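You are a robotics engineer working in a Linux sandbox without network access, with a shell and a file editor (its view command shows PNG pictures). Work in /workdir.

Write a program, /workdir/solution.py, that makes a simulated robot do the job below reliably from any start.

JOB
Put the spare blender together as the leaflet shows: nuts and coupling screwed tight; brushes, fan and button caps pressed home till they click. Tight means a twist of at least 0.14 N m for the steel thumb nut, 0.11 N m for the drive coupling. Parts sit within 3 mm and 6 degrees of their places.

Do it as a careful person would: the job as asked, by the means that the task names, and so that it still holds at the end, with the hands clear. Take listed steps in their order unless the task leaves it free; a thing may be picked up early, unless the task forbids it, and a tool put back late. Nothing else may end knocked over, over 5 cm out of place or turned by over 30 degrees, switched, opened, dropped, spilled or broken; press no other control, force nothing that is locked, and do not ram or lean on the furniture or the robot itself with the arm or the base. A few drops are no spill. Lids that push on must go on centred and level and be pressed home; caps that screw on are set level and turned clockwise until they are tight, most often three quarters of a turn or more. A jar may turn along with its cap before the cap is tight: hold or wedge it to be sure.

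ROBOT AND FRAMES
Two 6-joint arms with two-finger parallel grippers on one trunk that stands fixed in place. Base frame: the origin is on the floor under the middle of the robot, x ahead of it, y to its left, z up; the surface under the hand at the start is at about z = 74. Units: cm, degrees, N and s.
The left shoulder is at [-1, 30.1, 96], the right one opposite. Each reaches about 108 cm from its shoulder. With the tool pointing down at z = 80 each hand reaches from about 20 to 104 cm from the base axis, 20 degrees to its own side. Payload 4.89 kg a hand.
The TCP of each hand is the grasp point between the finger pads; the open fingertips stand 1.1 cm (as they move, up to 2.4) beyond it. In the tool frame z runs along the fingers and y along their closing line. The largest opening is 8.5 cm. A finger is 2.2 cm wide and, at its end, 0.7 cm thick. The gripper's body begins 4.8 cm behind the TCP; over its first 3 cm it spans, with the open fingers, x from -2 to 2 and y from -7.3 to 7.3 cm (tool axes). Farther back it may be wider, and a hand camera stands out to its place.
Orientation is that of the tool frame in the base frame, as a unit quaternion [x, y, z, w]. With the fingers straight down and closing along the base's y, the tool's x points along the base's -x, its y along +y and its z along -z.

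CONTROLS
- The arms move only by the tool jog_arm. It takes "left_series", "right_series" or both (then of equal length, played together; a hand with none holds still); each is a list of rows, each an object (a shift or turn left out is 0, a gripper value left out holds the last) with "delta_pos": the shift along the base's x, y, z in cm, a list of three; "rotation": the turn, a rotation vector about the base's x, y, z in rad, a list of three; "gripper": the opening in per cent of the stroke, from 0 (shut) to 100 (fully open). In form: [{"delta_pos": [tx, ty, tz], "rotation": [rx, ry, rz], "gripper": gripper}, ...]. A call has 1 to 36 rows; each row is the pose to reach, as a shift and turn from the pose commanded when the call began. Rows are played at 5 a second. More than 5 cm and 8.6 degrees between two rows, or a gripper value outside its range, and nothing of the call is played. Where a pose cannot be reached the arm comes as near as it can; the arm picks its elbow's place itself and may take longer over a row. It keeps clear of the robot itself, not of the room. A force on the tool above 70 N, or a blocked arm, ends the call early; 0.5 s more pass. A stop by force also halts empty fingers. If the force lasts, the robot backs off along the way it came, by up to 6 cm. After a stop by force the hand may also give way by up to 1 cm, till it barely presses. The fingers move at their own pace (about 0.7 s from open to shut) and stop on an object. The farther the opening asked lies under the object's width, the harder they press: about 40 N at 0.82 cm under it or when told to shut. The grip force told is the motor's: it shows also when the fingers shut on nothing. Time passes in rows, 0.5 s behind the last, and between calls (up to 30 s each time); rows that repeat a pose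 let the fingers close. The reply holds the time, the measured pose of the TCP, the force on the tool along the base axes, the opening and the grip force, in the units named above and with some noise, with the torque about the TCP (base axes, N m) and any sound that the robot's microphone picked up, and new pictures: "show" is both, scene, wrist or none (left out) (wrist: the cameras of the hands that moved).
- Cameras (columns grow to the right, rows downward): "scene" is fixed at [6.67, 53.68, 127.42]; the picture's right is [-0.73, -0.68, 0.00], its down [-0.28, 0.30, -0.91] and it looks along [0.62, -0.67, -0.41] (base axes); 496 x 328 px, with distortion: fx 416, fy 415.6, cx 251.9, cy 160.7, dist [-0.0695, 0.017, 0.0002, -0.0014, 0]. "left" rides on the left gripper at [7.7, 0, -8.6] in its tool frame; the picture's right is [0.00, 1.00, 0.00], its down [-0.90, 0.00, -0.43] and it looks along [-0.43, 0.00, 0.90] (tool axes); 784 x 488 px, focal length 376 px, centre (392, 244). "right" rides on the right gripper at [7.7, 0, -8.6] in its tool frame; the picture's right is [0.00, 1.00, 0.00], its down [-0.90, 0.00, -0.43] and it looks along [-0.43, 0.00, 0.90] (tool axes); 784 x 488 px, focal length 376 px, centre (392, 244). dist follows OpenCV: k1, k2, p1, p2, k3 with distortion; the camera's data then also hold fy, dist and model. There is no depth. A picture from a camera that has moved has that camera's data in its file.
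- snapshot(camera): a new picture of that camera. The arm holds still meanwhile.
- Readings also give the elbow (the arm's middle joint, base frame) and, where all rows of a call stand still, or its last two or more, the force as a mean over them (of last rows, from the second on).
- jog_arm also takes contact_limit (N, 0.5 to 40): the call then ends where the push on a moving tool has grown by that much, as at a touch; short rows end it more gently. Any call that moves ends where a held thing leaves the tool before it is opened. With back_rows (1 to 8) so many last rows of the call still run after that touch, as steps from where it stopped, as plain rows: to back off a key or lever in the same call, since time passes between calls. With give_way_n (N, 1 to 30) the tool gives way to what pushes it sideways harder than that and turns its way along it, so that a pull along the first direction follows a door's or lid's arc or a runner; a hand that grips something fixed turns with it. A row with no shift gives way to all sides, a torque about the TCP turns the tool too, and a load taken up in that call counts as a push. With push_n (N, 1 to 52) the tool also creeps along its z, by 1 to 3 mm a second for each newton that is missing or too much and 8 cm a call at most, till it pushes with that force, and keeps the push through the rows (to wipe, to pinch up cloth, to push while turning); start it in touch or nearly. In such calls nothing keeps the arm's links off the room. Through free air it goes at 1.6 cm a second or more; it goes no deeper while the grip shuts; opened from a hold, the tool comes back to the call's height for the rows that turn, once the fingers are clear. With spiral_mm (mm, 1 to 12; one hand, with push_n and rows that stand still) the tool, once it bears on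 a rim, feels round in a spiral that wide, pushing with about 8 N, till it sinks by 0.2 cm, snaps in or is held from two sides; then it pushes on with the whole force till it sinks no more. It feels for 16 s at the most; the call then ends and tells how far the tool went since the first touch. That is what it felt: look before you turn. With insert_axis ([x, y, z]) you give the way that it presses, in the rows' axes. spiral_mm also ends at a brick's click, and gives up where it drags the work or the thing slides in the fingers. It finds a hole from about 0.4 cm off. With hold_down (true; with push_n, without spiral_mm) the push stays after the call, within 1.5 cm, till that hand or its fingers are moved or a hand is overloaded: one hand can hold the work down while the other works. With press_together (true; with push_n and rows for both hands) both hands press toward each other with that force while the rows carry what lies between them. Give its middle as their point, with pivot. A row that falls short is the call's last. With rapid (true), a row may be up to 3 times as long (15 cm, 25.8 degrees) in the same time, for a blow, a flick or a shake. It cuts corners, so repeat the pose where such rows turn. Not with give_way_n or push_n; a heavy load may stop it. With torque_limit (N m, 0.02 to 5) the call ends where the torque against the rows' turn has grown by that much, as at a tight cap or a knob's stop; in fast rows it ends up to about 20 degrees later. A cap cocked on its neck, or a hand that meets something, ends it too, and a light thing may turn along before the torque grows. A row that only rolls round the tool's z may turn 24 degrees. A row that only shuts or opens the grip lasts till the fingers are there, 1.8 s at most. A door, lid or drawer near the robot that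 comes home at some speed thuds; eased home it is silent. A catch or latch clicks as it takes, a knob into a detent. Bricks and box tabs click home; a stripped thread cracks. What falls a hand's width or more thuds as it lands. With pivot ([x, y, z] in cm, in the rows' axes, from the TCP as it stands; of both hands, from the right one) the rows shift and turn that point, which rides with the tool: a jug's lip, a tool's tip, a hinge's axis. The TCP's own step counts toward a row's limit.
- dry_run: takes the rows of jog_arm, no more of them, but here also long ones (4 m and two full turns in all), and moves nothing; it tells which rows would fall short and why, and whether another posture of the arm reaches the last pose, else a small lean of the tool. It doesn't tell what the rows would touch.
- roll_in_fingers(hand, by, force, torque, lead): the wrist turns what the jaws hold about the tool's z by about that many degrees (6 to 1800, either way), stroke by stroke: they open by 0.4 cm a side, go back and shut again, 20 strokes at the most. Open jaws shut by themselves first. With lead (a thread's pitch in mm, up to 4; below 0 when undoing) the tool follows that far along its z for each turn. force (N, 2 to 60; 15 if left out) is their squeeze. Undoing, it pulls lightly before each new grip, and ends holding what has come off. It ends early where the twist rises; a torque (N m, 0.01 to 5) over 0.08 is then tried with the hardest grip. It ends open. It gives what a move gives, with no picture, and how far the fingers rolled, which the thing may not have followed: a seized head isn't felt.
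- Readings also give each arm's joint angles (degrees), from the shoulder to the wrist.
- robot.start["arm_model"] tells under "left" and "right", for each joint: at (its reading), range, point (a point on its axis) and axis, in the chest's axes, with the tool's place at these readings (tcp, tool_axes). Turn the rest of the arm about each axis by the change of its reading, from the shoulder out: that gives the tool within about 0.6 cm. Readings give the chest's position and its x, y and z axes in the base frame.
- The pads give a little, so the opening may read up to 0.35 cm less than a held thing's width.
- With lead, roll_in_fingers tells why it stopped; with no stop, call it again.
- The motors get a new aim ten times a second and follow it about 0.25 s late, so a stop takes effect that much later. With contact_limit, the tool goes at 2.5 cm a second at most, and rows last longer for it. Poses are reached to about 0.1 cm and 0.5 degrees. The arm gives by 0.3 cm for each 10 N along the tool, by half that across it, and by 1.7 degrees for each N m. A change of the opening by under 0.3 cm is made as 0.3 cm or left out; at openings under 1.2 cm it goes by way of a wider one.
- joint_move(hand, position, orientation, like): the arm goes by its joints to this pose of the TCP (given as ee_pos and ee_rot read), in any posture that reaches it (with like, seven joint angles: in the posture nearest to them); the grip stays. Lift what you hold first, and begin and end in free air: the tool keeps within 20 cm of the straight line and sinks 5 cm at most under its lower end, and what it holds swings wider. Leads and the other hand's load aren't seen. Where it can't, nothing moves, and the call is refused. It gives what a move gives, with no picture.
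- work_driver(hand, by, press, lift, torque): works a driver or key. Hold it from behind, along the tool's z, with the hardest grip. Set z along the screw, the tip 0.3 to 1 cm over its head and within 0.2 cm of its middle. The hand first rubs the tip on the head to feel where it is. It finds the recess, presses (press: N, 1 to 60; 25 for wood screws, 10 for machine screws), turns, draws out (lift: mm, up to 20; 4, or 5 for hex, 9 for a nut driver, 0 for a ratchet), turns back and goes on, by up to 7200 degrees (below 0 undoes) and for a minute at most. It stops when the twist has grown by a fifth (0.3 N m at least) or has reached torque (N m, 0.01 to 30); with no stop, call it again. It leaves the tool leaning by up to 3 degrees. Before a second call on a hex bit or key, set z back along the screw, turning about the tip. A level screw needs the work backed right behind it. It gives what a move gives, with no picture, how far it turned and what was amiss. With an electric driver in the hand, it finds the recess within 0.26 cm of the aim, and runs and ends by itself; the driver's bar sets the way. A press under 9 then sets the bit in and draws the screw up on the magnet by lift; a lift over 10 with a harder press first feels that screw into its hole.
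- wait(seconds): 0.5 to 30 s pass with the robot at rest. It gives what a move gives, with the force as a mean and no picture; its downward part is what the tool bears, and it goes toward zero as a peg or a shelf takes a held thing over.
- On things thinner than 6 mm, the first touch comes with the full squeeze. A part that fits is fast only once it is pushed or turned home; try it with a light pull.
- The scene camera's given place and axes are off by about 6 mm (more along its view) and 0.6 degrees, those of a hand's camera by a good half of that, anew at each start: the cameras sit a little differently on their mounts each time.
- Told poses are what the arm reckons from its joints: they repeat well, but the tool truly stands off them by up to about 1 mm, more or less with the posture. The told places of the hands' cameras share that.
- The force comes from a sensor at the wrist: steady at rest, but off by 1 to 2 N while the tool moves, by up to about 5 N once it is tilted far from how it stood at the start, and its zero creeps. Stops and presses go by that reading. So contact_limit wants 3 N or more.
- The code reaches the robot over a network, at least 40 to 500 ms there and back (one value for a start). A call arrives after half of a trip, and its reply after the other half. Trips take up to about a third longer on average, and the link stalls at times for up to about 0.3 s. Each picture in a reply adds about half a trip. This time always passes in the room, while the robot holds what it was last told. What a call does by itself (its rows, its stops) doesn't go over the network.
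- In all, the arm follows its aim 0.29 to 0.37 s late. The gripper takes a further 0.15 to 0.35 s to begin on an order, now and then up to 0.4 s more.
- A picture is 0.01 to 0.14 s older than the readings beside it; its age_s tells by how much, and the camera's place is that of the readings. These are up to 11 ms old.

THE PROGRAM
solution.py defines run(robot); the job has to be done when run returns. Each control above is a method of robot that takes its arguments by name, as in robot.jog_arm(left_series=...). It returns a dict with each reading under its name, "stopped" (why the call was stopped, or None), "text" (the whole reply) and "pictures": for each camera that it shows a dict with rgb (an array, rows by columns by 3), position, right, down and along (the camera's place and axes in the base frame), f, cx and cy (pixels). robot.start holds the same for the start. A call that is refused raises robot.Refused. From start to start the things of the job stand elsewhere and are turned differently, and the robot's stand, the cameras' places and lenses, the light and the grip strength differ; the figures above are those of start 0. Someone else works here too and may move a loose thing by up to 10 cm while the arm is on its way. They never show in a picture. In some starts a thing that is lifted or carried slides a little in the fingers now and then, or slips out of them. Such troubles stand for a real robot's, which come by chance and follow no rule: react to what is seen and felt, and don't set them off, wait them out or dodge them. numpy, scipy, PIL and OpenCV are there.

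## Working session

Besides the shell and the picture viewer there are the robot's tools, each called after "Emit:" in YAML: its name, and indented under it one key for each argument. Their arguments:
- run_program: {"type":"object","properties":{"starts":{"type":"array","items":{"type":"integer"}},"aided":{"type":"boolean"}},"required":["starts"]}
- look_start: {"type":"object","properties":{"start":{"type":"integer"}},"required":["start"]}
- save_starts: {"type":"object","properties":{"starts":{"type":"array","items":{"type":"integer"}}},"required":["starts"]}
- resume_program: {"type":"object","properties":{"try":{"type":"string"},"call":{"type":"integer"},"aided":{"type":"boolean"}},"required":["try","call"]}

Start 0 reads:
time: 0.0
left_ee_pos: [55.97, -2.86, 101.83]
left_ee_rot: [0.0, 1.0, 0.0, 0.0]
left_wrist_force: [0.0, 0.0, 0.0]
left_torque: [0.0, 0.0, 0.0]
left_width: 8.52
left_grip_force: 0.0
left_joint angles: [30.4, 24.4, 0.0, 78.4, 102.8, 90.0, 30.4]
left_elbow: [20.81, 32.51, 134.69]
right_ee_pos: [61.62, -49.14, 99.63]
right_ee_rot: [0.001, 1.0, 0.0, 0.0]
right_wrist_force: [0.0, 0.0, 0.0]
right_torque: [0.0, 0.0, 0.0]
right_width: 8.52
right_grip_force: 0.1
right_joint angles: [-21.1, 10.6, 0.0, 100.2, 110.8, 90.0, -21.1]
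right_elbow: [13.5, -44.19, 137.79]
chest position: [0.0, 0.01, 96.02]
chest axes: [[1.0, -0.0002, 0.0], [0.0002, 1.0, 0.0], [0.0, 0.0, 1.0]]
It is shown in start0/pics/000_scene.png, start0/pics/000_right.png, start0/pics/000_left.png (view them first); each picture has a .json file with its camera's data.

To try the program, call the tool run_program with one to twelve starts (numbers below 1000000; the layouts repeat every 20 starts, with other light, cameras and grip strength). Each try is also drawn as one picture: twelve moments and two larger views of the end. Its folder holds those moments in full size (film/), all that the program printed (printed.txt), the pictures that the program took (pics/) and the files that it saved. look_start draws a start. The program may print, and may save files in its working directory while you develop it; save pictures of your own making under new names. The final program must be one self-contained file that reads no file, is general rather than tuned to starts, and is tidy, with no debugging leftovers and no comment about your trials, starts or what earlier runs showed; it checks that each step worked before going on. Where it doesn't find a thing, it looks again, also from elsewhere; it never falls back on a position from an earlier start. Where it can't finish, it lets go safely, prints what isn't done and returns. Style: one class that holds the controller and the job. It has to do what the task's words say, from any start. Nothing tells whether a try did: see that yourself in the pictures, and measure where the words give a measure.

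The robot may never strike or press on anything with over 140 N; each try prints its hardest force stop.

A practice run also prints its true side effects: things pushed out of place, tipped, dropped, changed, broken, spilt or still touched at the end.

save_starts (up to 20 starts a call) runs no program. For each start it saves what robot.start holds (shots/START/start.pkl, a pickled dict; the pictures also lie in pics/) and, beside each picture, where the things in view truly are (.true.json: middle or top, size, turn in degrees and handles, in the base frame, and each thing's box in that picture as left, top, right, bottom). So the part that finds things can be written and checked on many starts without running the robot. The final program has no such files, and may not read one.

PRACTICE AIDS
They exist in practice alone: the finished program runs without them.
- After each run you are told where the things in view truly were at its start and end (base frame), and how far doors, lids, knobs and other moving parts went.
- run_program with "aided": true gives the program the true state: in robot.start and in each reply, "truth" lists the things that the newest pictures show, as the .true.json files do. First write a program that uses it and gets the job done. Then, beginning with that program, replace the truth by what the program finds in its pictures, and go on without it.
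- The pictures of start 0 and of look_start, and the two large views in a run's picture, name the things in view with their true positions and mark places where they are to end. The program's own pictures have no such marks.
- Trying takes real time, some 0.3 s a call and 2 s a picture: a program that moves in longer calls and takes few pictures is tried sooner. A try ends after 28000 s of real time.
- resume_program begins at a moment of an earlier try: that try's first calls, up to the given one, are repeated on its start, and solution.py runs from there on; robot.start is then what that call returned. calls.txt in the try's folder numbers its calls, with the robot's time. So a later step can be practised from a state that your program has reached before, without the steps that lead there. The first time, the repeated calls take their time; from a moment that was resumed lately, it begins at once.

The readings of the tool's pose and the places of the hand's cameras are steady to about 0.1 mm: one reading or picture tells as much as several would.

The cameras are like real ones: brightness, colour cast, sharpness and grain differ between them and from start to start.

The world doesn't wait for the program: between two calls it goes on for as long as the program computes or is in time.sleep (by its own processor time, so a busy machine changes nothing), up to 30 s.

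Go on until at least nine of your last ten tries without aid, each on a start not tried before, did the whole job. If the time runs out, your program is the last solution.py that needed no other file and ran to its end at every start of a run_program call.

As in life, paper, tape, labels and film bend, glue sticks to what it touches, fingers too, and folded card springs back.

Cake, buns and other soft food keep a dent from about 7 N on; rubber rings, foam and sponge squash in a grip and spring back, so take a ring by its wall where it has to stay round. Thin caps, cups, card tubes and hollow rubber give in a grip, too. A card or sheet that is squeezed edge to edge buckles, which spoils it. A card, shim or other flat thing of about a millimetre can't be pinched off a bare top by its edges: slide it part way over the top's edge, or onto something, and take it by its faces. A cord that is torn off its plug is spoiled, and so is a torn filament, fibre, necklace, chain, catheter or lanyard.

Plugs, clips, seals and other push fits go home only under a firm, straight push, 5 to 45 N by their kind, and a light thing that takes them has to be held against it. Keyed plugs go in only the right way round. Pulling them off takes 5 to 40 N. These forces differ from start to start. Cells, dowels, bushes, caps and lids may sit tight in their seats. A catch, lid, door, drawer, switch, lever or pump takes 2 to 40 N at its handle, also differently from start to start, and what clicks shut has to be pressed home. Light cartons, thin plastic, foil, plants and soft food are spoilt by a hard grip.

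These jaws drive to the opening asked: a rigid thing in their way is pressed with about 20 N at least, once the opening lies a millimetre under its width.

```bash
cd /workdir; ls -laR . | head -60; cat start0/pics/*.json; nproc; free -g; python3 -c "import sys, numpy, scipy, cv2, PIL; print(sys.version, numpy.__version__, scipy.__version__, cv2.__version__)"
```

```text
.:
total 16
drwxr-xr-x  4 agent agent 4096 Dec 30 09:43 .
drwxr-xr-x 22 root  root  4096 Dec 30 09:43 ..
drwxr-xr-x  2 agent agent 4096 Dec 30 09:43 pics
drwxr-xr-x  3 agent agent 4096 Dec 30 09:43 start0

./pics:
total 8
drwxr-xr-x 2 agent agent 4096 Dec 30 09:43 .
drwxr-xr-x 4 agent agent 4096 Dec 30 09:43 ..

./start0:
total 12
drwxr-xr-x 3 agent agent 4096 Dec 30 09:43 .
drwxr-xr-x 4 agent agent 4096 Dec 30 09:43 ..
drwxr-xr-x 2 agent agent 4096 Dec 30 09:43 pics

./start0/pics:
total 1064
drwxr-xr-x 2 agent agent   4096 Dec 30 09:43 .
drwxr-xr-x 3 agent agent   4096 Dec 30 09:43 ..
-rw-r--r-- 1 agent agent    192 Jan  1  1970 000_left.json
-rw-r--r-- 1 agent agent 427737 Jan  1  1970 000_left.png
-rw-r--r-- 1 agent agent    194 Jan  1  1970 000_right.json
-rw-r--r-- 1 agent agent 390518 Jan  1  1970 000_right.png
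-rw-r--r-- 1 agent agent    272 Jan  1  1970 000_scene.json
-rw-r--r-- 1 agent agent 243783 Jan  1  1970 000_scene.png
{"position": [48.36, -2.82, 110.38], "right": [-0.001, 1.0, 0.0005], "down": [0.9028, 0.0006, 0.4299], "along": [0.4299, 0.0008, -0.9028], "f": 376.2, "cx": 392.0, "cy": 244.0, "age_s": 0.019}{"position": [53.97, -49.14, 108.26], "right": [0.0008, 1.0, 0.0009], "down": [0.9029, -0.0012, 0.4299], "along": [0.4299, 0.0004, -0.9029], "f": 376.2, "cx": 392.0, "cy": 244.0, "age_s": 0.026}{"position": [6.67, 53.68, 127.42], "right": [-0.7293, -0.6842, 0.0], "down": [-0.2791, 0.2975, -0.913], "along": [0.6247, -0.6658, -0.408], "f": 416.0, "cx": 251.9, "cy": 160.7, "fy": 415.6, "dist": [-0.0695, 0.017, 0.0002, -0.0014, 0], "model": "radial", "age_s": 0.084}2
               total        used        free      shared  buff/cache   available
Mem:               3           0           3           0           0           3
Swap:              0           0           0
3.13.15 (main, Aug  5 2026, 12:25:43) [GCC 15.3.0] 2.3.5 1.16.1 4.12.0
```

View /workdir/start0/pics/000_scene.png

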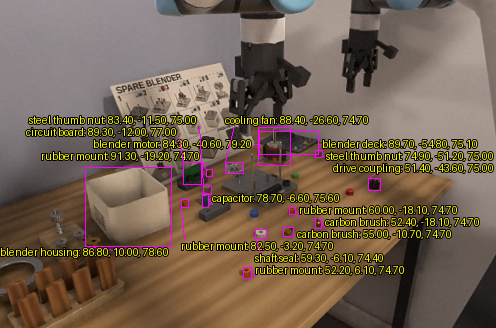

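View /workdir/start0/pics/000_right.png

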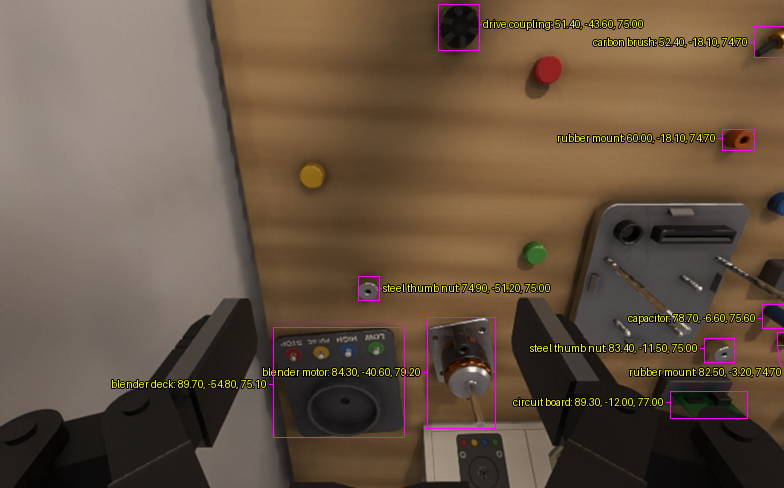

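View /workdir/start0/pics/000_left.png

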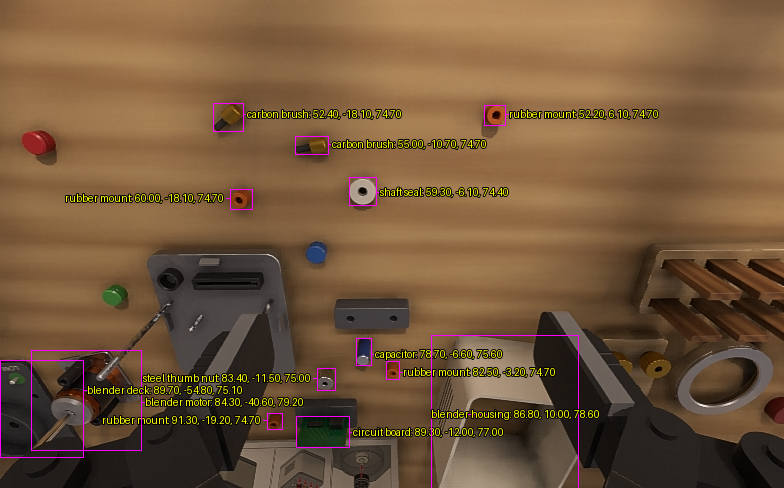

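Emit:
save_starts:
  starts: [0,1,2,3,4,5,6,7,8,9,10,11,12,13,14,15,16,17,18,19]

```text
shots/0: start.pkl, pics/000_scene.true.json, pics/000_right.true.json, pics/000_left.true.json
shots/1: start.pkl, pics/000_scene.true.json, pics/000_right.true.json, pics/000_left.true.json
shots/2: start.pkl, pics/000_scene.true.json, pics/000_right.true.json, pics/000_left.true.json
shots/3: start.pkl, pics/000_scene.true.json, pics/000_right.true.json, pics/000_left.true.json
shots/4: start.pkl, pics/000_scene.true.json, pics/000_right.true.json, pics/000_left.true.json
shots/5: start.pkl, pics/000_scene.true.json, pics/000_right.true.json, pics/000_left.true.json
shots/6: start.pkl, pics/000_scene.true.json, pics/000_right.true.json, pics/000_left.true.json
shots/7: start.pkl, pics/000_scene.true.json, pics/000_right.true.json, pics/000_left.true.json
shots/8: start.pkl, pics/000_scene.true.json, pics/000_right.true.json, pics/000_left.true.json
shots/9: start.pkl, pics/000_scene.true.json, pics/000_right.true.json, pics/000_left.true.json
shots/10: start.pkl, pics/000_scene.true.json, pics/000_right.true.json, pics/000_left.true.json
shots/11: start.pkl, pics/000_scene.true.json, pics/000_right.true.json, pics/000_left.true.json
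shots/12: start.pkl, pics/000_scene.true.json, pics/000_right.true.json, pics/000_left.true.json
shots/13: start.pkl, pics/000_scene.true.json, pics/000_right.true.json, pics/000_left.true.json
shots/14: start.pkl, pics/000_scene.true.json, pics/000_right.true.json, pics/000_left.true.json
shots/15: start.pkl, pics/000_scene.true.json, pics/000_right.true.json, pics/000_left.true.json
shots/16: start.pkl, pics/000_scene.true.json, pics/000_right.true.json, pics/000_left.true.json
shots/17: start.pkl, pics/000_scene.true.json, pics/000_right.true.json, pics/000_left.true.json
shots/18: start.pkl, pics/000_scene.true.json, pics/000_right.true.json, pics/000_left.true.json
shots/19: start.pkl, pics/000_scene.true.json, pics/000_right.true.json, pics/000_left.true.json
```

Emit:
look_start:
  start: 1

```text
time: 0.0
left_ee_pos: [56.06, -0.0, 108.87]
left_ee_rot: [0.0, 1.0, 0.0, 0.0]
left_wrist_force: [0.0, 0.0, 0.0]
left_torque: [0.0, 0.0, 0.0]
left_width: 8.5
left_grip_force: 0.0
left_joint angles: [28.2, 20.5, 0.0, 73.6, 94.0, 90.0, 28.2]
left_elbow: [18.79, 34.41, 135.81]
right_ee_pos: [39.08, -40.17, 104.66]
right_ee_rot: [-0.001, 1.0, 0.003, 0.001]
right_wrist_force: [0.0, 0.0, 0.0]
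right_torque: [0.0, 0.0, 0.0]
right_width: 8.5
right_grip_force: 0.1
right_joint angles: [-21.0, -26.0, 0.0, 123.8, 97.8, 89.6, -21.1]
right_elbow: [-11.1, -34.7, 134.21]
chest position: [-0.0, 0.0, 95.99]
chest axes: [[1.0, 0.0, 0.0], [0.0, 1.0, 0.0], [0.0, 0.0, 1.0]]
pictures: runs/002_start1/pics/000_scene.png, runs/002_start1/pics/000_right.png, runs/002_start1/pics/000_left.png
```

```bash
cd /workdir; ls -R shots/0 runs; cat shots/0/pics/000_scene.true.json; echo; cat shots/0/pics/000_left.true.json; echo; cat shots/0/pics/000_right.true.json; python3 -c "
import pickle
d=pickle.load(open('shots/0/start.pkl','rb'))
for k,v in d.items():
    if k!='pictures': print(k, repr(v))
    else:
        for c,p in v.items(): print(c, {a:(b if a!='rgb' else b.shape) for a,b in p.items()})
"
```

```text
runs:
002_start1

runs/002_start1:
pics

runs/002_start1/pics:
000_left.json
000_left.png
000_right.json
000_right.png
000_scene.json
000_scene.png

shots/0:
pics
start.pkl

shots/0/pics:
000_left.json
000_left.png
000_left.true.json
000_right.json
000_right.png
000_right.true.json
000_scene.json
000_scene.png
000_scene.true.json
{"time_s": 0.0, "things": [{"name": "rubber mount", "centre": [52.2, 6.1, 74.7], "size": [1.6, 1.6, 1.4], "yaw": 128.0, "tilt": 0, "foot_top_z": [74.0, 75.4], "box": [243, 267, 251, 278]}, {"name": "rubber mount", "centre": [60.0, -18.1, 74.7], "size": [1.6, 1.6, 1.4], "yaw": -147.0, "tilt": 0, "foot_top_z": [74.0, 75.4], "box": [289, 207, 295, 214]}, {"name": "rubber mount", "centre": [91.3, -19.2, 74.7], "size": [1.6, 1.6, 1.4], "yaw": -19.0, "tilt": 0, "foot_top_z": [74.0, 75.4], "box": [206, 169, 212, 176]}, {"name": "rubber mount", "centre": [82.5, -3.2, 74.7], "size": [1.6, 1.6, 1.4], "yaw": -116.0, "tilt": 0, "foot_top_z": [74.0, 75.4], "box":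 [181, 199, 188, 207]}, {"name": "blender motor", "centre": [84.3, -40.6, 79.2], "size": [8.4, 7.0, 10.3], "yaw": -168.0, "tilt": 0, "foot_top_z": [74.0, 84.3], "box": [258, 127, 290, 165]}, {"name": "circuit board", "centre": [89.3, -12.0, 77.0], "size": [6.0, 1.2, 5.5], "yaw": -90.0, "tilt": 4, "foot_top_z": [74.2, 79.8], "box": [183, 162, 201, 184]}, {"name": "capacitor", "centre": [78.7, -6.6, 75.6], "size": [1.6, 1.6, 3.2], "yaw": 156.0, "tilt": 0, "foot_top_z": [74.0, 77.2], "box": [202, 193, 208, 207]}, {"name": "blender housing", "centre": [86.8, 10.0, 78.6], "size": [14.0, 16.6, 9.2], "yaw": -99.0, "tilt": 0, "foot_top_z": [74.0, 83.2], "box": [85, 167, 171, 246]}, {"name": "blender deck", "centre": [89.7, -54.8, 75.1], "size": [14.0, 16.6, 2.2], "yaw": -85.0, "tilt": 0, "foot_top_z": [74.0, 76.2], "box": [259, 131, 318, 154]}, {"name": "shaft seal", "centre": [59.3, -6.1, 74.4], "size": [2.6, 2.6, 0.9], "yaw": 162.0, "tilt": 0, "foot_top_z": [74.0, 74.9], "box": [255, 229, 266, 238]}, {"name": "carbon brush", "centre": [52.4, -18.1, 74.7], "size": [1.4, 1.4, 2.9], "yaw": -53.0, "tilt": 90, "foot_top_z": [74.0, 75.4], "box": [315, 218, 321, 228]}, {"name": "carbon brush", "centre": [55.0, -10.7, 74.7], "size": [1.4, 1.4, 2.9], "yaw": -79.0, "tilt": 90, "foot_top_z": [74.0, 75.4], "box": [283, 227, 293, 236]}, {"name": "cooling fan", "centre": [88.4, -26.6, 74.7], "size": [5.4, 5.4, 1.4], "yaw": -127.0, "tilt": 0, "foot_top_z": [74.0, 75.4], "box": [225, 162, 243, 173]}, {"name": "steel thumb nut", "centre": [74.9, -51.2, 75.0], "size": [2.1, 2.1, 2.0], "yaw": 3.0, "tilt": 0, "foot_top_z": [74.0, 76.0], "box": [315, 150, 322, 157]}, {"name": "steel thumb nut", "centre": [83.4, -11.5, 75.0], "size": [2.1, 2.1, 2.0], "yaw": -159.0, "tilt": 0, "foot_top_z": [74.0, 76.0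], "box": [203, 185, 211, 194]}, {"name": "drive coupling", "centre": [51.4, -43.6, 75.0], "size": [3.0, 3.0, 2.0], "yaw": 12.0, "tilt": 0, "foot_top_z": [74.0, 76.0], "box": [368, 178, 380, 190]}]}
{"time_s": 0.0, "things": [{"name": "rubber mount", "centre": [52.2, 6.1, 74.7], "size": [1.6, 1.6, 1.4], "yaw": 128.0, "tilt": 0, "foot_top_z": [74.0, 75.4], "box": [484, 105, 505, 125]}, {"name": "rubber mount", "centre": [60.0, -18.1, 74.7], "size": [1.6, 1.6, 1.4], "yaw": -147.0, "tilt": 0, "foot_top_z": [74.0, 75.4], "box": [230, 189, 252, 209]}, {"name": "rubber mount", "centre": [91.3, -19.2, 74.7], "size": [1.6, 1.6, 1.4], "yaw": -19.0, "tilt": 0, "foot_top_z": [74.0, 75.4], "box": [267, 413, 282, 429]}, {"name": "rubber mount", "centre": [82.5, -3.2, 74.7], "size": [1.6, 1.6, 1.4], "yaw": -116.0, "tilt": 0, "foot_top_z": [74.0, 75.4], "box": [386, 361, 399, 379]}, {"name": "blender motor", "centre": [84.3, -40.6, 79.2], "size": [8.4, 7.0, 10.3], "yaw": -168.0, "tilt": 0, "foot_top_z": [74.0, 84.3], "box": [31, 350, 141, 450]}, {"name": "circuit board", "centre": [89.3, -12.0, 77.0], "size": [6.0, 1.2, 5.5], "yaw": -90.0, "tilt": 4, "foot_top_z": [74.2, 79.8], "box": [296, 416, 349, 447]}, {"name": "capacitor", "centre": [78.7, -6.6, 75.6], "size": [1.6, 1.6, 3.2], "yaw": 156.0, "tilt": 0, "foot_top_z": [74.0, 77.2], "box": [356, 338, 371, 365]}, {"name": "blender housing", "centre": [86.8, 10.0, 78.6], "size": [14.0, 16.6, 9.2], "yaw": -99.0, "tilt": 0, "foot_top_z": [74.0, 83.2], "box": [431, 335, 578, 488]}, {"name": "blender deck", "centre": [89.7, -54.8, 75.1], "size": [14.0, 16.6, 2.2], "yaw": -85.0, "tilt": 0, "foot_top_z": [74.0, 76.2], "box": [0, 360, 83, 457]}, {"name": "shaft seal", "centre": [59.3, -6.1, 74.4], "size": [2.6, 2.6, 0.9], "yaw": 162.0, "tilt":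 0, "foot_top_z": [74.0, 74.9], "box": [349, 177, 376, 205]}, {"name": "carbon brush", "centre": [52.4, -18.1, 74.7], "size": [1.4, 1.4, 2.9], "yaw": -53.0, "tilt": 90, "foot_top_z": [74.0, 75.4], "box": [213, 103, 243, 131]}, {"name": "carbon brush", "centre": [55.0, -10.7, 74.7], "size": [1.4, 1.4, 2.9], "yaw": -79.0, "tilt": 90, "foot_top_z": [74.0, 75.4], "box": [295, 136, 328, 154]}, {"name": "cooling fan", "centre": [88.4, -26.6, 74.7], "size": [5.4, 5.4, 1.4], "yaw": -127.0, "tilt": 0, "foot_top_z": [74.0, 75.4]}, {"name": "steel thumb nut", "centre": [74.9, -51.2, 75.0], "size": [2.1, 2.1, 2.0], "yaw": 3.0, "tilt": 0, "foot_top_z": [74.0, 76.0]}, {"name": "steel thumb nut", "centre": [83.4, -11.5, 75.0], "size": [2.1, 2.1, 2.0], "yaw": -159.0, "tilt": 0, "foot_top_z": [74.0, 76.0], "box": [317, 368, 335, 390]}, {"name": "drive coupling", "centre": [51.4, -43.6, 75.0], "size": [3.0, 3.0, 2.0], "yaw": 12.0, "tilt": 0, "foot_top_z": [74.0, 76.0]}]}
{"time_s": 0.0, "things": [{"name": "rubber mount", "centre": [52.2, 6.1, 74.7], "size": [1.6, 1.6, 1.4], "yaw": 128.0, "tilt": 0, "foot_top_z": [74.0, 75.4]}, {"name": "rubber mount", "centre": [60.0, -18.1, 74.7], "size": [1.6, 1.6, 1.4], "yaw": -147.0, "tilt": 0, "foot_top_z": [74.0, 75.4], "box": [722, 129, 754, 150]}, {"name": "rubber mount", "centre": [91.3, -19.2, 74.7], "size": [1.6, 1.6, 1.4], "yaw": -19.0, "tilt": 0, "foot_top_z": [74.0, 75.4]}, {"name": "rubber mount", "centre": [82.5, -3.2, 74.7], "size": [1.6, 1.6, 1.4], "yaw": -116.0, "tilt": 0, "foot_top_z": [74.0, 75.4], "box": [777, 332, 784, 345]}, {"name": "blender motor", "centre": [84.3, -40.6, 79.2], "size": [8.4, 7.0, 10.3], "yaw": -168.0, "tilt": 0, "foot_top_z": [74.0, 84.3], "box": [427, 317, 495, 428]}, {"name": "circuit board", "centre": [89.3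, -12.0, 77.0], "size": [6.0, 1.2, 5.5], "yaw": -90.0, "tilt": 4, "foot_top_z": [74.2, 79.8], "box": [670, 391, 747, 418]}, {"name": "capacitor", "centre": [78.7, -6.6, 75.6], "size": [1.6, 1.6, 3.2], "yaw": 156.0, "tilt": 0, "foot_top_z": [74.0, 77.2], "box": [762, 304, 784, 328]}, {"name": "blender housing", "centre": [86.8, 10.0, 78.6], "size": [14.0, 16.6, 9.2], "yaw": -99.0, "tilt": 0, "foot_top_z": [74.0, 83.2]}, {"name": "blender deck", "centre": [89.7, -54.8, 75.1], "size": [14.0, 16.6, 2.2], "yaw": -85.0, "tilt": 0, "foot_top_z": [74.0, 76.2], "box": [273, 327, 404, 437]}, {"name": "shaft seal", "centre": [59.3, -6.1, 74.4], "size": [2.6, 2.6, 0.9], "yaw": 162.0, "tilt": 0, "foot_top_z": [74.0, 74.9]}, {"name": "carbon brush", "centre": [52.4, -18.1, 74.7], "size": [1.4, 1.4, 2.9], "yaw": -53.0, "tilt": 90, "foot_top_z": [74.0, 75.4], "box": [754, 26, 784, 57]}, {"name": "carbon brush", "centre": [55.0, -10.7, 74.7], "size": [1.4, 1.4, 2.9], "yaw": -79.0, "tilt": 90, "foot_top_z": [74.0, 75.4]}, {"name": "cooling fan", "centre": [88.4, -26.6, 74.7], "size": [5.4, 5.4, 1.4], "yaw": -127.0, "tilt": 0, "foot_top_z": [74.0, 75.4]}, {"name": "steel thumb nut", "centre": [74.9, -51.2, 75.0], "size": [2.1, 2.1, 2.0], "yaw": 3.0, "tilt": 0, "foot_top_z": [74.0, 76.0], "box": [358, 276, 379, 300]}, {"name": "steel thumb nut", "centre": [83.4, -11.5, 75.0], "size": [2.1, 2.1, 2.0], "yaw": -159.0, "tilt": 0, "foot_top_z": [74.0, 76.0], "box": [704, 338, 734, 362]}, {"name": "drive coupling", "centre": [51.4, -43.6, 75.0], "size": [3.0, 3.0, 2.0], "yaw": 12.0, "tilt": 0, "foot_top_z": [74.0, 76.0], "box": [438, 4, 479, 50]}]}stopped None
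text 'time: 0.0\nleft_ee_pos: [55.97, -2.86, 101.83]\nleft_ee_rot: [0.0, 1.0, 0.0, 0.0]\nleft_wrist_force: [0.0, 0.0, 0.0]\nleft_torque: [0.0, 0.0, 0.0]\nleft_width: 8.52\nleft_grip_force: 0.0\nleft_joint angles: [30.4, 24.4, 0.0, 78.4, 102.8, 90.0, 30.4]\nleft_elbow: [20.81, 32.51, 134.69]\nright_ee_pos: [61.62, -49.14, 99.63]\nright_ee_rot: [0.001, 1.0, 0.0, 0.0]\nright_wrist_force: [0.0, 0.0, 0.0]\nright_torque: [0.0, 0.0, 0.0]\nright_width: 8.52\nright_grip_force: 0.1\nright_joint angles: [-21.1, 10.6, 0.0, 100.2, 110.8, 90.0, -21.1]\nright_elbow: [13.5, -44.19, 137.79]\nchest position: [0.0, 0.01, 96.02]\nchest axes: [[1.0, -0.0002, 0.0], [0.0002, 1.0, 0.0], [0.0, 0.0, 1.0]]'
time 0.0
left_ee_pos [55.97, -2.86, 101.83]
left_ee_rot [0.0, 1.0, 0.0, 0.0]
left_wrist_force [0.0, 0.0, 0.0]
left_torque [0.0, 0.0, 0.0]
left_width 8.52
left_grip_force 0.0
left_joint angles [30.4, 24.4, 0.0, 78.4, 102.8, 90.0, 30.4]
left_elbow [20.81, 32.51, 134.69]
right_ee_pos [61.62, -49.14, 99.63]
right_ee_rot [0.001, 1.0, 0.0, 0.0]
right_wrist_force [0.0, 0.0, 0.0]
right_torque [0.0, 0.0, 0.0]
right_width 8.52
right_grip_force 0.1
right_joint angles [-21.1, 10.6, 0.0, 100.2, 110.8, 90.0, -21.1]
right_elbow [13.5, -44.19, 137.79]
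chest position [0.0, 0.01, 96.02]
chest axes [[1.0, -0.0002, 0.0], [0.0002, 1.0, 0.0], [0.0, 0.0, 1.0]]
scene {'position': array([  6.67,  53.68, 127.42]), 'right': array([-0.7293, -0.6842,  0.    ]), 'down': array([-0.2791,  0.2975, -0.913 ]), 'along': array([ 0.6247, -0.6658, -0.408 ]), 'f': 416.0, 'cx': 251.9, 'cy': 160.7, 'fy': 415.6, 'dist': array([-0.0695,  0.017 ,  0.0002, -0.0014,  0.    ]), 'model': 'radial', 'age_s': 0.084, 'rgb': (328, 496, 3)}
right {'position': array([ 53.97, -49.14, 108.26]), 'right': array([8.e-04, 1.e+00, 9.e-04]), 'down': array([ 0.9029, -0.0012,  0.4299]), 'along': array([ 4.299e-01,  4.000e-04, -9.029e-01]), 'f': 376.2, 'cx': 392.0, 'cy': 244.0, 'age_s': 0.026, 'rgb': (488, 784, 3)}
left {'position': array([ 48.36,  -2.82, 110.38]), 'right': array([-1.e-03,  1.e+00,  5.e-04]), 'down': array([9.028e-01, 6.000e-04, 4.299e-01]), 'along': array([ 4.299e-01,  8.000e-04, -9.028e-01]), 'f': 376.2, 'cx': 392.0, 'cy': 244.0, 'age_s': 0.019, 'rgb': (488, 784, 3)}
arm_model {'left': {'at': [30.39, 24.4, 0.0, 78.37, 102.77, 90.02, 30.42], 'range': [[-170.0, 170.0], [-95.0, 112.0], [0.0, 0.0], [2.0, 164.0], [-66.0, 273.0], [-170.0, 170.0], [-175.0, 175.0]], 'point': [[6.0, 42.0, 0.0], [-0.98, 30.1, 0.0], [-0.98, 30.1, 0.0], [20.79, 32.51, 38.7], [53.77, 13.17, 30.04], [47.35, 2.22, 30.04], [55.97, -2.84, 20.04]], 'axis': [[0.0, 0.0, -1.0], [0.5059, 0.8626, 0.0], [0.0, 0.0, 0.0], [0.5059, 0.8626, 0.0], [-0.5059, -0.8626, 0.0], [0.8626, -0.5059, 0.0], [-0.0001, -0.0003, 1.0]], 'slides': [False, False, False, False, False, False, False], 'tcp': [55.98, -2.83, 5.83], 'tool_axes': [[-1.0, -0.0005, -0.0001], [-0.0005, 1.0, 0.0003], [0.0001, 0.0003, -1.0]]}, 'right': {'at': [-21.12, 10.59, 0.0, 100.25, 110.85, 89.98, -21.06], 'range': [[-170.0, 170.0], [-95.0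, 112.0], [0.0, 0.0], [2.0, 164.0], [-66.0, 273.0], [-170.0, 170.0], [-175.0, 175.0]], 'point': [[6.0, -42.0, 0.0], [10.97, -29.13, 0.0], [10.97, -29.13, 0.0], [13.54, -44.16, 41.78], [47.72, -57.36, 27.83], [52.29, -45.52, 27.83], [61.62, -49.12, 17.83]], 'axis': [[0.0, 0.0, 1.0], [0.3603, 0.9328, 0.0], [0.0, 0.0, 0.0], [0.3603, 0.9328, 0.0], [-0.3603, -0.9328, 0.0], [-0.9328, 0.3603, -0.0001], [0.0003, 0.0003, -1.0]], 'slides': [False, False, False, False, False, False, False], 'tcp': [61.63, -49.11, 3.63], 'tool_axes': [[-1.0, 0.0011, -0.0003], [0.0011, 1.0, 0.0003], [0.0003, 0.0003, -1.0]]}}
```

View /workdir/runs/002_start1/pics/000_scene.png

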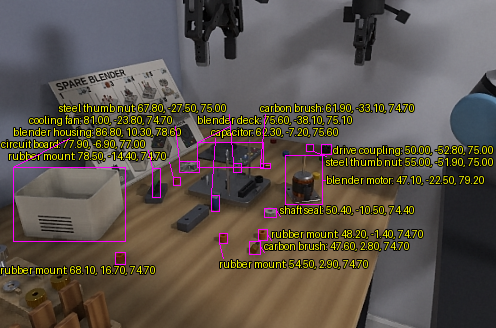

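View /workdir/runs/002_start1/pics/000_left.png

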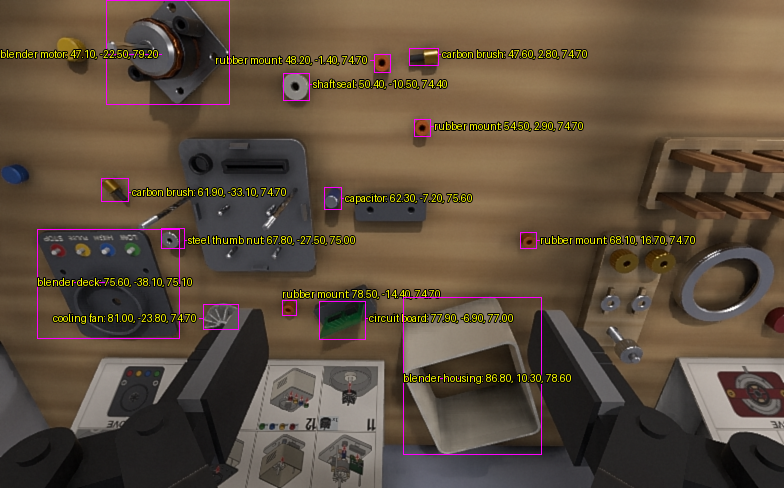

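```bash
cd /workdir; mkdir -p dev view; cat > dev/montage.py <<'E'
import pickle, numpy as np, cv2, json
ims=[]
for s in range(20):
    d=pickle.load(open(f'shots/{s}/start.pkl','rb'))
    im=d['pictures']['scene']['rgb'].copy()
    cv2.putText(im,str(s),(5,20),0,0.7,(255,255,0),2)
    ims.append(im)
    print(s,d['left_ee_pos'],d['right_ee_pos'],d['chest position'],d['pictures']['scene']['position'], d['pictures']['left']['f'], d['pictures']['right']['f'],im.shape,d['pictures']['left']['rgb'].shape, d['pictures']['left'].get('dist'))
m=np.vstack([np.hstack(ims[i*4:i*4+4]) for i in range(5)])
cv2.imwrite('view/scenes.png',m[:,:,::-1])
for s in range(20):
    t=json.load(open(f'shots/{s}/pics/000_scene.true.json'))['things']
    print(s,' | '.join(f"{x['name'].split()[-1]} {x['centre'][0]:.0f},{x['centre'][1]:.0f},{x['foot_top_z'][0]} y{x['yaw']:.0f}" + (f" t{x['tilt']}" if x['tilt'] else '') for x in t))
E
python3 dev/montage.py
```

```text
0 [55.97, -2.86, 101.83] [61.62, -49.14, 99.63] [0.0, 0.01, 96.02] [  6.67  53.68 127.42] 376.2 376.2 (328, 496, 3) (488, 784, 3) None
1 [56.06, -0.0, 108.87] [39.08, -40.17, 104.66] [-0.0, 0.0, 95.99] [ 22.02  57.08 116.98] 376.2 376.2 (328, 496, 3) (488, 784, 3) None
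2 [47.15, -5.41, 99.41] [34.52, -44.15, 100.29] [0.01, 0.0, 96.0] [ 21.53  65.   115.34] 376.2 376.2 (328, 496, 3) (488, 784, 3) None
3 [55.85, 4.58, 102.72] [41.07, -38.13, 106.52] [-0.0, 0.0, 96.0] [  9.95  66.19 114.82] 376.2 376.2 (328, 496, 3) (488, 784, 3) None
4 [56.05, -0.2, 105.92] [55.72, -48.74, 108.92] [0.0, 0.0, 96.0] [ 29.14  66.84 121.27] 376.2 376.2 (328, 496, 3) (488, 784, 3) None
5 [60.11, 1.28, 100.57] [36.27, -42.77, 98.53] [0.03, -0.02, 96.01] [ 16.02  62.52 115.5 ] 376.2 376.2 (328, 496, 3) (488, 784, 3) None
6 [56.04, -0.34, 107.74] [39.3, -39.93, 100.63] [0.0, -0.01, 96.01] [  7.97  44.53 118.57] 376.2 376.2 (328, 496, 3) (488, 784, 3) None
7 [56.08, -0.26, 107.99] [39.59, -39.7, 100.85] [-0.01, 0.01, 96.01] [ -3.34  57.65 118.31] 376.2 376.2 (328, 496, 3) (488, 784, 3) None
8 [56.01, -2.97, 107.76] [45.2, -51.23, 105.17] [-0.01, -0.01, 96.02] [ 11.83  58.03 105.54] 376.2 376.2 (328, 496, 3) (488, 784, 3) None
9 [56.06, -0.7, 108.96] [46.35, -58.24, 105.45] [0.01, 0.01, 96.01] [ 28.52  59.34 128.78] 376.2 376.2 (328, 496, 3) (488, 784, 3) None
10 [55.75, 6.07, 104.45] [40.41, -38.84, 103.28] [-0.01, 0.0, 96.01] [  4.55  56.31 126.58] 376.2 376.2 (328, 496, 3) (488, 784, 3) None
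11 [55.96, -2.8, 103.32] [39.77, -50.44, 100.48] [-0.02, 0.01, 96.01] [ 16.15  63.09 122.34] 376.2 376.2 (328, 496, 3) (488, 784, 3) None
12 [55.14, 10.1, 107.86] [45.94, -40.83, 104.26] [-0.01, -0.0, 95.99] [  6.4   57.82 118.62] 376.2 376.2 (328, 496, 3) (488, 784, 3) None
13 [66.31, 9.06, 98.16] [44.75, -33.68, 101.09] [0.01, -0.01, 96.01] [  6.12  95.78 134.97] 376.2 376.2 (328, 496, 3) (488, 784, 3) None
14 [55.81, -4.81, 104.83] [38.3, -40.94, 98.19] [-0.0, -0.01, 95.99] [ 15.37  63.   106.59] 376.2 376.2 (328, 496, 3) (488, 784, 3) None
15 [56.07, 0.03, 102.16] [39.73, -39.51, 104.34] [0.01, -0.0, 96.01] [  2.95  51.34 127.08] 376.2 376.2 (328, 496, 3) (488, 784, 3) None
16 [56.11, -0.2, 100.81] [35.74, -43.16, 106.52] [0.02, -0.01, 95.98] [ 23.21  63.64 123.92] 376.2 376.2 (328, 496, 3) (488, 784, 3) None
17 [56.03, 1.55, 106.43] [57.22, -43.45, 98.28] [-0.0, -0.0, 96.0] [ 48.15  68.22 108.19] 376.2 376.2 (328, 496, 3) (488, 784, 3) None
18 [56.06, 0.41, 105.41] [43.78, -35.06, 103.05] [-0.02, -0.0, 96.0] [ 15.18  67.49 115.03] 376.2 376.2 (328, 496, 3) (488, 784, 3) None
19 [55.18, 9.91, 103.6] [53.67, -43.91, 108.24] [-0.01, 0.0, 95.99] [ 21.44  67.78 119.57] 376.2 376.2 (328, 496, 3) (488, 784, 3) None
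0 mount 52,6,74.0 y128 | mount 60,-18,74.0 y-147 | mount 91,-19,74.0 y-19 | mount 82,-3,74.0 y-116 | motor 84,-41,74.0 y-168 | board 89,-12,74.2 y-90 t4 | capacitor 79,-7,74.0 y156 | housing 87,10,74.0 y-99 | deck 90,-55,74.0 y-85 | seal 59,-6,74.0 y162 | brush 52,-18,74.0 y-53 t90 | brush 55,-11,74.0 y-79 t90 | fan 88,-27,74.0 y-127 | nut 75,-51,74.0 y3 | nut 83,-12,74.0 y-159 | coupling 51,-44,74.0 y12
1 mount 48,-1,74.0 y164 | mount 78,-14,74.0 y56 | mount 54,3,74.0 y-176 | mount 68,17,74.0 y54 | motor 47,-22,74.0 y-53 | board 78,-7,74.2 y-63 t4 | capacitor 62,-7,74.0 y-107 | housing 87,10,74.0 y-70 | deck 76,-38,74.0 y-89 | seal 50,-10,74.0 y63 | brush 48,3,74.0 y-83 t90 | brush 62,-33,74.0 y34 t90 | fan 81,-24,74.0 y-110 | nut 55,-52,74.0 y111 | nut 68,-28,74.0 y176 | coupling 50,-53,74.0 y159
2 mount 52,10,74.0 y-118 | mount 50,-4,74.0 y8 | mount 56,12,74.0 y82 | mount 77,-3,74.0 y-4 | motor 54,-32,74.0 y91 | board 73,-10,74.2 y-78 t4 | capacitor 67,-6,74.0 y162 | housing 71,9,74.0 y178 | deck 73,-44,74.0 y75 | seal 42,-2,74.0 y65 | brush 51,2,74.0 y69 t90 | brush 51,16,74.0 y-107 t90 | fan 76,-24,74.0 y-8 | nut 62,-32,74.0 y-147 | nut 45,-42,74.0 y-94 | coupling 44,-22,74.0 y-64
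3 mount 49,-18,74.0 y161 | mount 73,-6,74.0 y-129 | mount 43,8,74.0 y161 | mount 70,-28,74.0 y112 | motor 81,-29,74.0 y-104 | board 77,-7,74.2 y-97 t4 | capacitor 50,14,74.0 y134 | housing 76,15,74.0 y-87 | deck 79,-47,74.0 y-96 | seal 62,11,74.0 y72 | brush 76,1,74.0 y53 t90 | brush 61,6,74.0 y96 t90 | fan 80,-17,74.0 y-132 | nut 60,-35,74.0 y37 | nut 58,-42,74.0 y157 | coupling 50,-36,74.0 y-105
4 mount 61,2,74.0 y82 | mount 57,14,74.0 y-38 | mount 60,10,74.0 y-124 | mount 38,-7,74.0 y100 | motor 75,-36,74.0 y-164 | board 75,-17,74.2 y-96 t4 | capacitor 64,-4,74.0 y137 | housing 72,7,74.0 y-90 | deck 77,-52,74.0 y-89 | seal 55,7,74.0 y8 | brush 47,-21,74.0 y-135 t90 | brush 61,-34,74.0 y171 t90 | fan 45,-12,74.0 y-61 | nut 53,-39,74.0 y93 | nut 41,-29,74.0 y-82 | coupling 66,-37,74.0 y177
5 mount 44,2,74.0 y134 | mount 48,-12,74.0 y-134 | mount 44,-16,74.0 y91 | mount 44,10,74.0 y38 | motor 74,-37,74.0 y-48 | board 75,-23,74.2 y-117 t4 | capacitor 54,13,74.0 y-25 | housing 78,9,74.0 y-105 | deck 72,-52,74.0 y-92 | seal 52,-1,74.0 y-40 | brush 56,-35,74.0 y-86 t90 | brush 57,5,74.0 y-10 t90 | fan 65,-9,74.0 y-88 | nut 54,-58,74.0 y105 | nut 48,-35,74.0 y-80 | coupling 64,-33,74.0 y-75
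6 mount 64,5,74.0 y100 | mount 37,3,74.0 y119 | mount 42,-19,74.0 y73 | mount 65,1,74.0 y23 | motor 70,-36,74.0 y-65 | board 75,-12,74.2 y-86 t4 | capacitor 56,6,74.0 y-39 | housing 82,10,74.0 y107 | deck 72,-52,74.0 y-89 | seal 59,14,74.0 y-73 | brush 52,-10,74.0 y63 t90 | brush 68,-9,74.0 y114 t90 | fan 76,-21,74.0 y-92 | nut 64,-6,74.0 y-18 | nut 73,-28,74.0 y-46 | coupling 58,-53,74.0 y-140
7 mount 71,5,74.0 y152 | mount 59,24,74.0 y-178 | mount 44,7,74.0 y-26 | mount 70,-1,74.0 y58 | motor 80,-22,74.0 y-161 | board 80,-5,74.2 y-78 t4 | capacitor 63,11,74.0 y30 | housing 76,15,74.0 y-91 | deck 77,-49,74.0 y-89 | seal 52,-7,74.0 y-152 | brush 58,2,74.0 y25 t90 | brush 74,-7,74.0 y52 t90 | fan 48,-23,74.0 y159 | nut 48,-33,74.0 y60 | nut 59,-39,74.0 y12 | coupling 58,-53,74.0 y49
8 mount 57,-13,74.0 y-143 | mount 82,-18,74.0 y33 | mount 52,-7,74.0 y133 | mount 80,-28,74.0 y120 | motor 67,-38,74.0 y-23 | board 84,-10,74.2 y-98 t4 | capacitor 78,-3,74.0 y-108 | housing 85,9,74.0 y113 | deck 82,-51,74.0 y-90 | seal 66,13,74.0 y70 | brush 57,-30,74.0 y165 t90 | brush 64,-12,74.0 y-122 t90 | fan 87,-26,74.0 y-16 | nut 69,-56,74.0 y-6 | nut 59,-47,74.0 y-113 | coupling 50,-21,74.0 y72
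9 mount 58,-25,74.0 y138 | mount 78,-15,74.0 y4 | mount 53,1,74.0 y60 | mount 59,2,74.0 y-126 | motor 89,-42,74.0 y-86 | board 91,-12,74.2 y-95 t4 | capacitor 57,-30,74.0 y169 | housing 82,5,74.0 y-108 | deck 88,-58,74.0 y-90 | seal 86,-23,74.0 y100 | brush 86,-16,74.0 y151 t90 | brush 83,-10,74.0 y26 t90 | fan 54,-19,74.0 y-73 | nut 82,-41,74.0 y-57 | nut 64,-38,74.0 y-174 | coupling 69,-38,74.0 y64
10 mount 54,-5,74.0 y26 | mount 71,0,74.0 y125 | mount 53,17,74.0 y-155 | mount 51,10,74.0 y-179 | motor 79,-32,74.0 y145 | board 78,-17,74.2 y-83 t4 | capacitor 43,0,74.0 y91 | housing 72,16,74.0 y-91 | deck 83,-48,74.0 y-94 | seal 60,10,74.0 y149 | brush 80,-7,74.0 y-141 t90 | brush 51,-17,74.0 y-71 t90 | fan 68,-33,74.0 y-159 | nut 41,-44,74.0 y-84 | nut 66,-42,74.0 y83 | coupling 55,-35,74.0 y176
11 mount 42,-2,74.0 y113 | mount 69,-1,74.0 y92 | mount 44,6,74.0 y-1 | mount 52,18,74.0 y149 | motor 70,-37,74.0 y-100 | board 74,-14,74.2 y-83 t4 | capacitor 68,-6,74.0 y-73 | housing 78,11,74.0 y-2 | deck 72,-51,74.0 y-90 | seal 58,8,74.0 y-126 | brush 37,-8,74.0 y-51 t90 | brush 53,-11,74.0 y-117 t90 | fan 72,-27,74.0 y-78 | nut 47,-11,74.0 y35 | nut 45,-18,74.0 y-152 | coupling 46,-28,74.0 y-27
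12 mount 56,20,74.0 y73 | mount 48,-15,74.0 y38 | mount 75,-8,74.0 y105 | mount 77,-2,74.0 y-155 | motor 78,-31,74.0 y118 | board 79,-9,74.2 y-88 t4 | capacitor 54,-3,74.0 y131 | housing 76,10,74.0 y-102 | deck 78,-46,74.0 y-90 | seal 50,22,74.0 y138 | brush 58,12,74.0 y-16 t90 | brush 63,16,74.0 y-7 t90 | fan 80,-19,74.0 y-88 | nut 40,-31,74.0 y102 | nut 63,-52,74.0 y-27 | coupling 56,-29,74.0 y-25
13 mount 49,-8,74.0 y-134 | mount 63,-2,74.0 y72 | mount 78,-7,74.0 y-37 | mount 77,-1,74.0 y-107 | motor 84,-31,74.0 y8 | board 84,-6,74.2 y-80 t4 | capacitor 72,10,74.0 y159 | housing 85,15,74.0 y-97 | deck 79,-45,74.0 y-84 | seal 72,19,74.0 y66 | brush 54,-6,74.0 y125 t90 | brush 81,2,74.0 y135 t90 | fan 83,-20,74.0 y-75 | nut 61,-29,74.0 y-129 | nut 61,-51,74.0 y-132 | coupling 53,-30,74.0 y-95
14 mount 56,11,74.0 y-105 | mount 34,-22,74.0 y157 | mount 40,-13,74.0 y-12 | mount 60,9,74.0 y93 | motor 51,-38,74.0 y92 | board 76,-14,74.2 y-79 t4 | capacitor 73,17,74.0 y124 | housing 72,4,74.0 y11 | deck 70,-54,74.0 y90 | seal 58,5,74.0 y-77 | brush 46,-1,74.0 y77 t90 | brush 54,-7,74.0 y-53 t90 | fan 61,-37,74.0 y-30 | nut 71,-17,74.0 y92 | nut 56,-51,74.0 y147 | coupling 76,-33,74.0 y5
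15 mount 64,12,74.0 y-100 | mount 60,12,74.0 y-76 | mount 52,-13,74.0 y-3 | mount 47,15,74.0 y10 | motor 56,-31,74.0 y-122 | board 83,-10,74.2 y-80 t4 | capacitor 75,-8,74.0 y33 | housing 77,16,74.0 y-82 | deck 76,-49,74.0 y8 | seal 52,-0,74.0 y-58 | brush 43,10,74.0 y-50 t90 | brush 63,-31,74.0 y-100 t90 | fan 71,-33,74.0 y-49 | nut 83,-35,74.0 y153 | nut 80,-29,74.0 y-70 | coupling 78,-23,74.0 y-23
16 mount 75,-9,74.0 y-169 | mount 51,-12,74.0 y-1 | mount 78,4,74.0 y54 | mount 55,0,74.0 y59 | motor 76,-35,74.0 y-49 | board 78,-17,74.2 y-92 t4 | capacitor 54,-5,74.0 y106 | housing 79,15,74.0 y-86 | deck 83,-51,74.0 y90 | seal 56,15,74.0 y-161 | brush 46,-15,74.0 y144 t90 | brush 80,-1,74.0 y61 t90 | fan 64,-41,74.0 y3 | nut 51,-38,74.0 y-119 | nut 63,-28,74.0 y-175 | coupling 51,-49,74.0 y-10
17 mount 80,-6,74.0 y-4 | mount 70,23,74.0 y148 | mount 67,-2,74.0 y-37 | mount 58,-35,74.0 y79 | motor 90,-20,74.0 y36 | board 82,3,74.2 y-95 t4 | capacitor 63,10,74.0 y51 | housing 98,16,74.0 y82 | deck 85,-46,74.0 y-88 | seal 60,19,74.0 y172 | brush 92,-10,74.0 y170 t90 | brush 69,3,74.0 y-64 t90 | fan 80,-33,74.0 y-116 | nut 54,-18,74.0 y72 | nut 70,-44,74.0 y-88 | coupling 65,-45,74.0 y89
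18 mount 54,-1,74.0 y-52 | mount 46,1,74.0 y-123 | mount 47,-14,74.0 y180 | mount 69,-6,74.0 y147 | motor 72,-31,74.0 y80 | board 79,-6,74.2 y-94 t4 | capacitor 74,-7,74.0 y-59 | housing 81,15,74.0 y106 | deck 82,-49,74.0 y-81 | seal 71,3,74.0 y163 | brush 84,3,74.0 y-113 t90 | brush 39,-8,74.0 y-176 t90 | fan 80,-15,74.0 y-111 | nut 56,-47,74.0 y-154 | nut 79,-23,74.0 y-130 | coupling 46,-22,74.0 y133
19 mount 50,5,74.0 y-169 | mount 51,15,74.0 y-178 | mount 54,-2,74.0 y144 | mount 60,-38,74.0 y-40 | motor 78,-26,74.0 y92 | board 78,-8,74.2 y-109 t4 | capacitor 56,17,74.0 y-156 | housing 80,15,74.0 y-94 | deck 76,-46,74.0 y-79 | seal 56,-7,74.0 y-85 | brush 61,13,74.0 y131 t90 | brush 51,-18,74.0 y96 t90 | fan 77,3,74.0 y-179 | nut 46,-24,74.0 y-55 | nut 55,-28,74.0 y-118 | coupling 55,-44,74.0 y118
```

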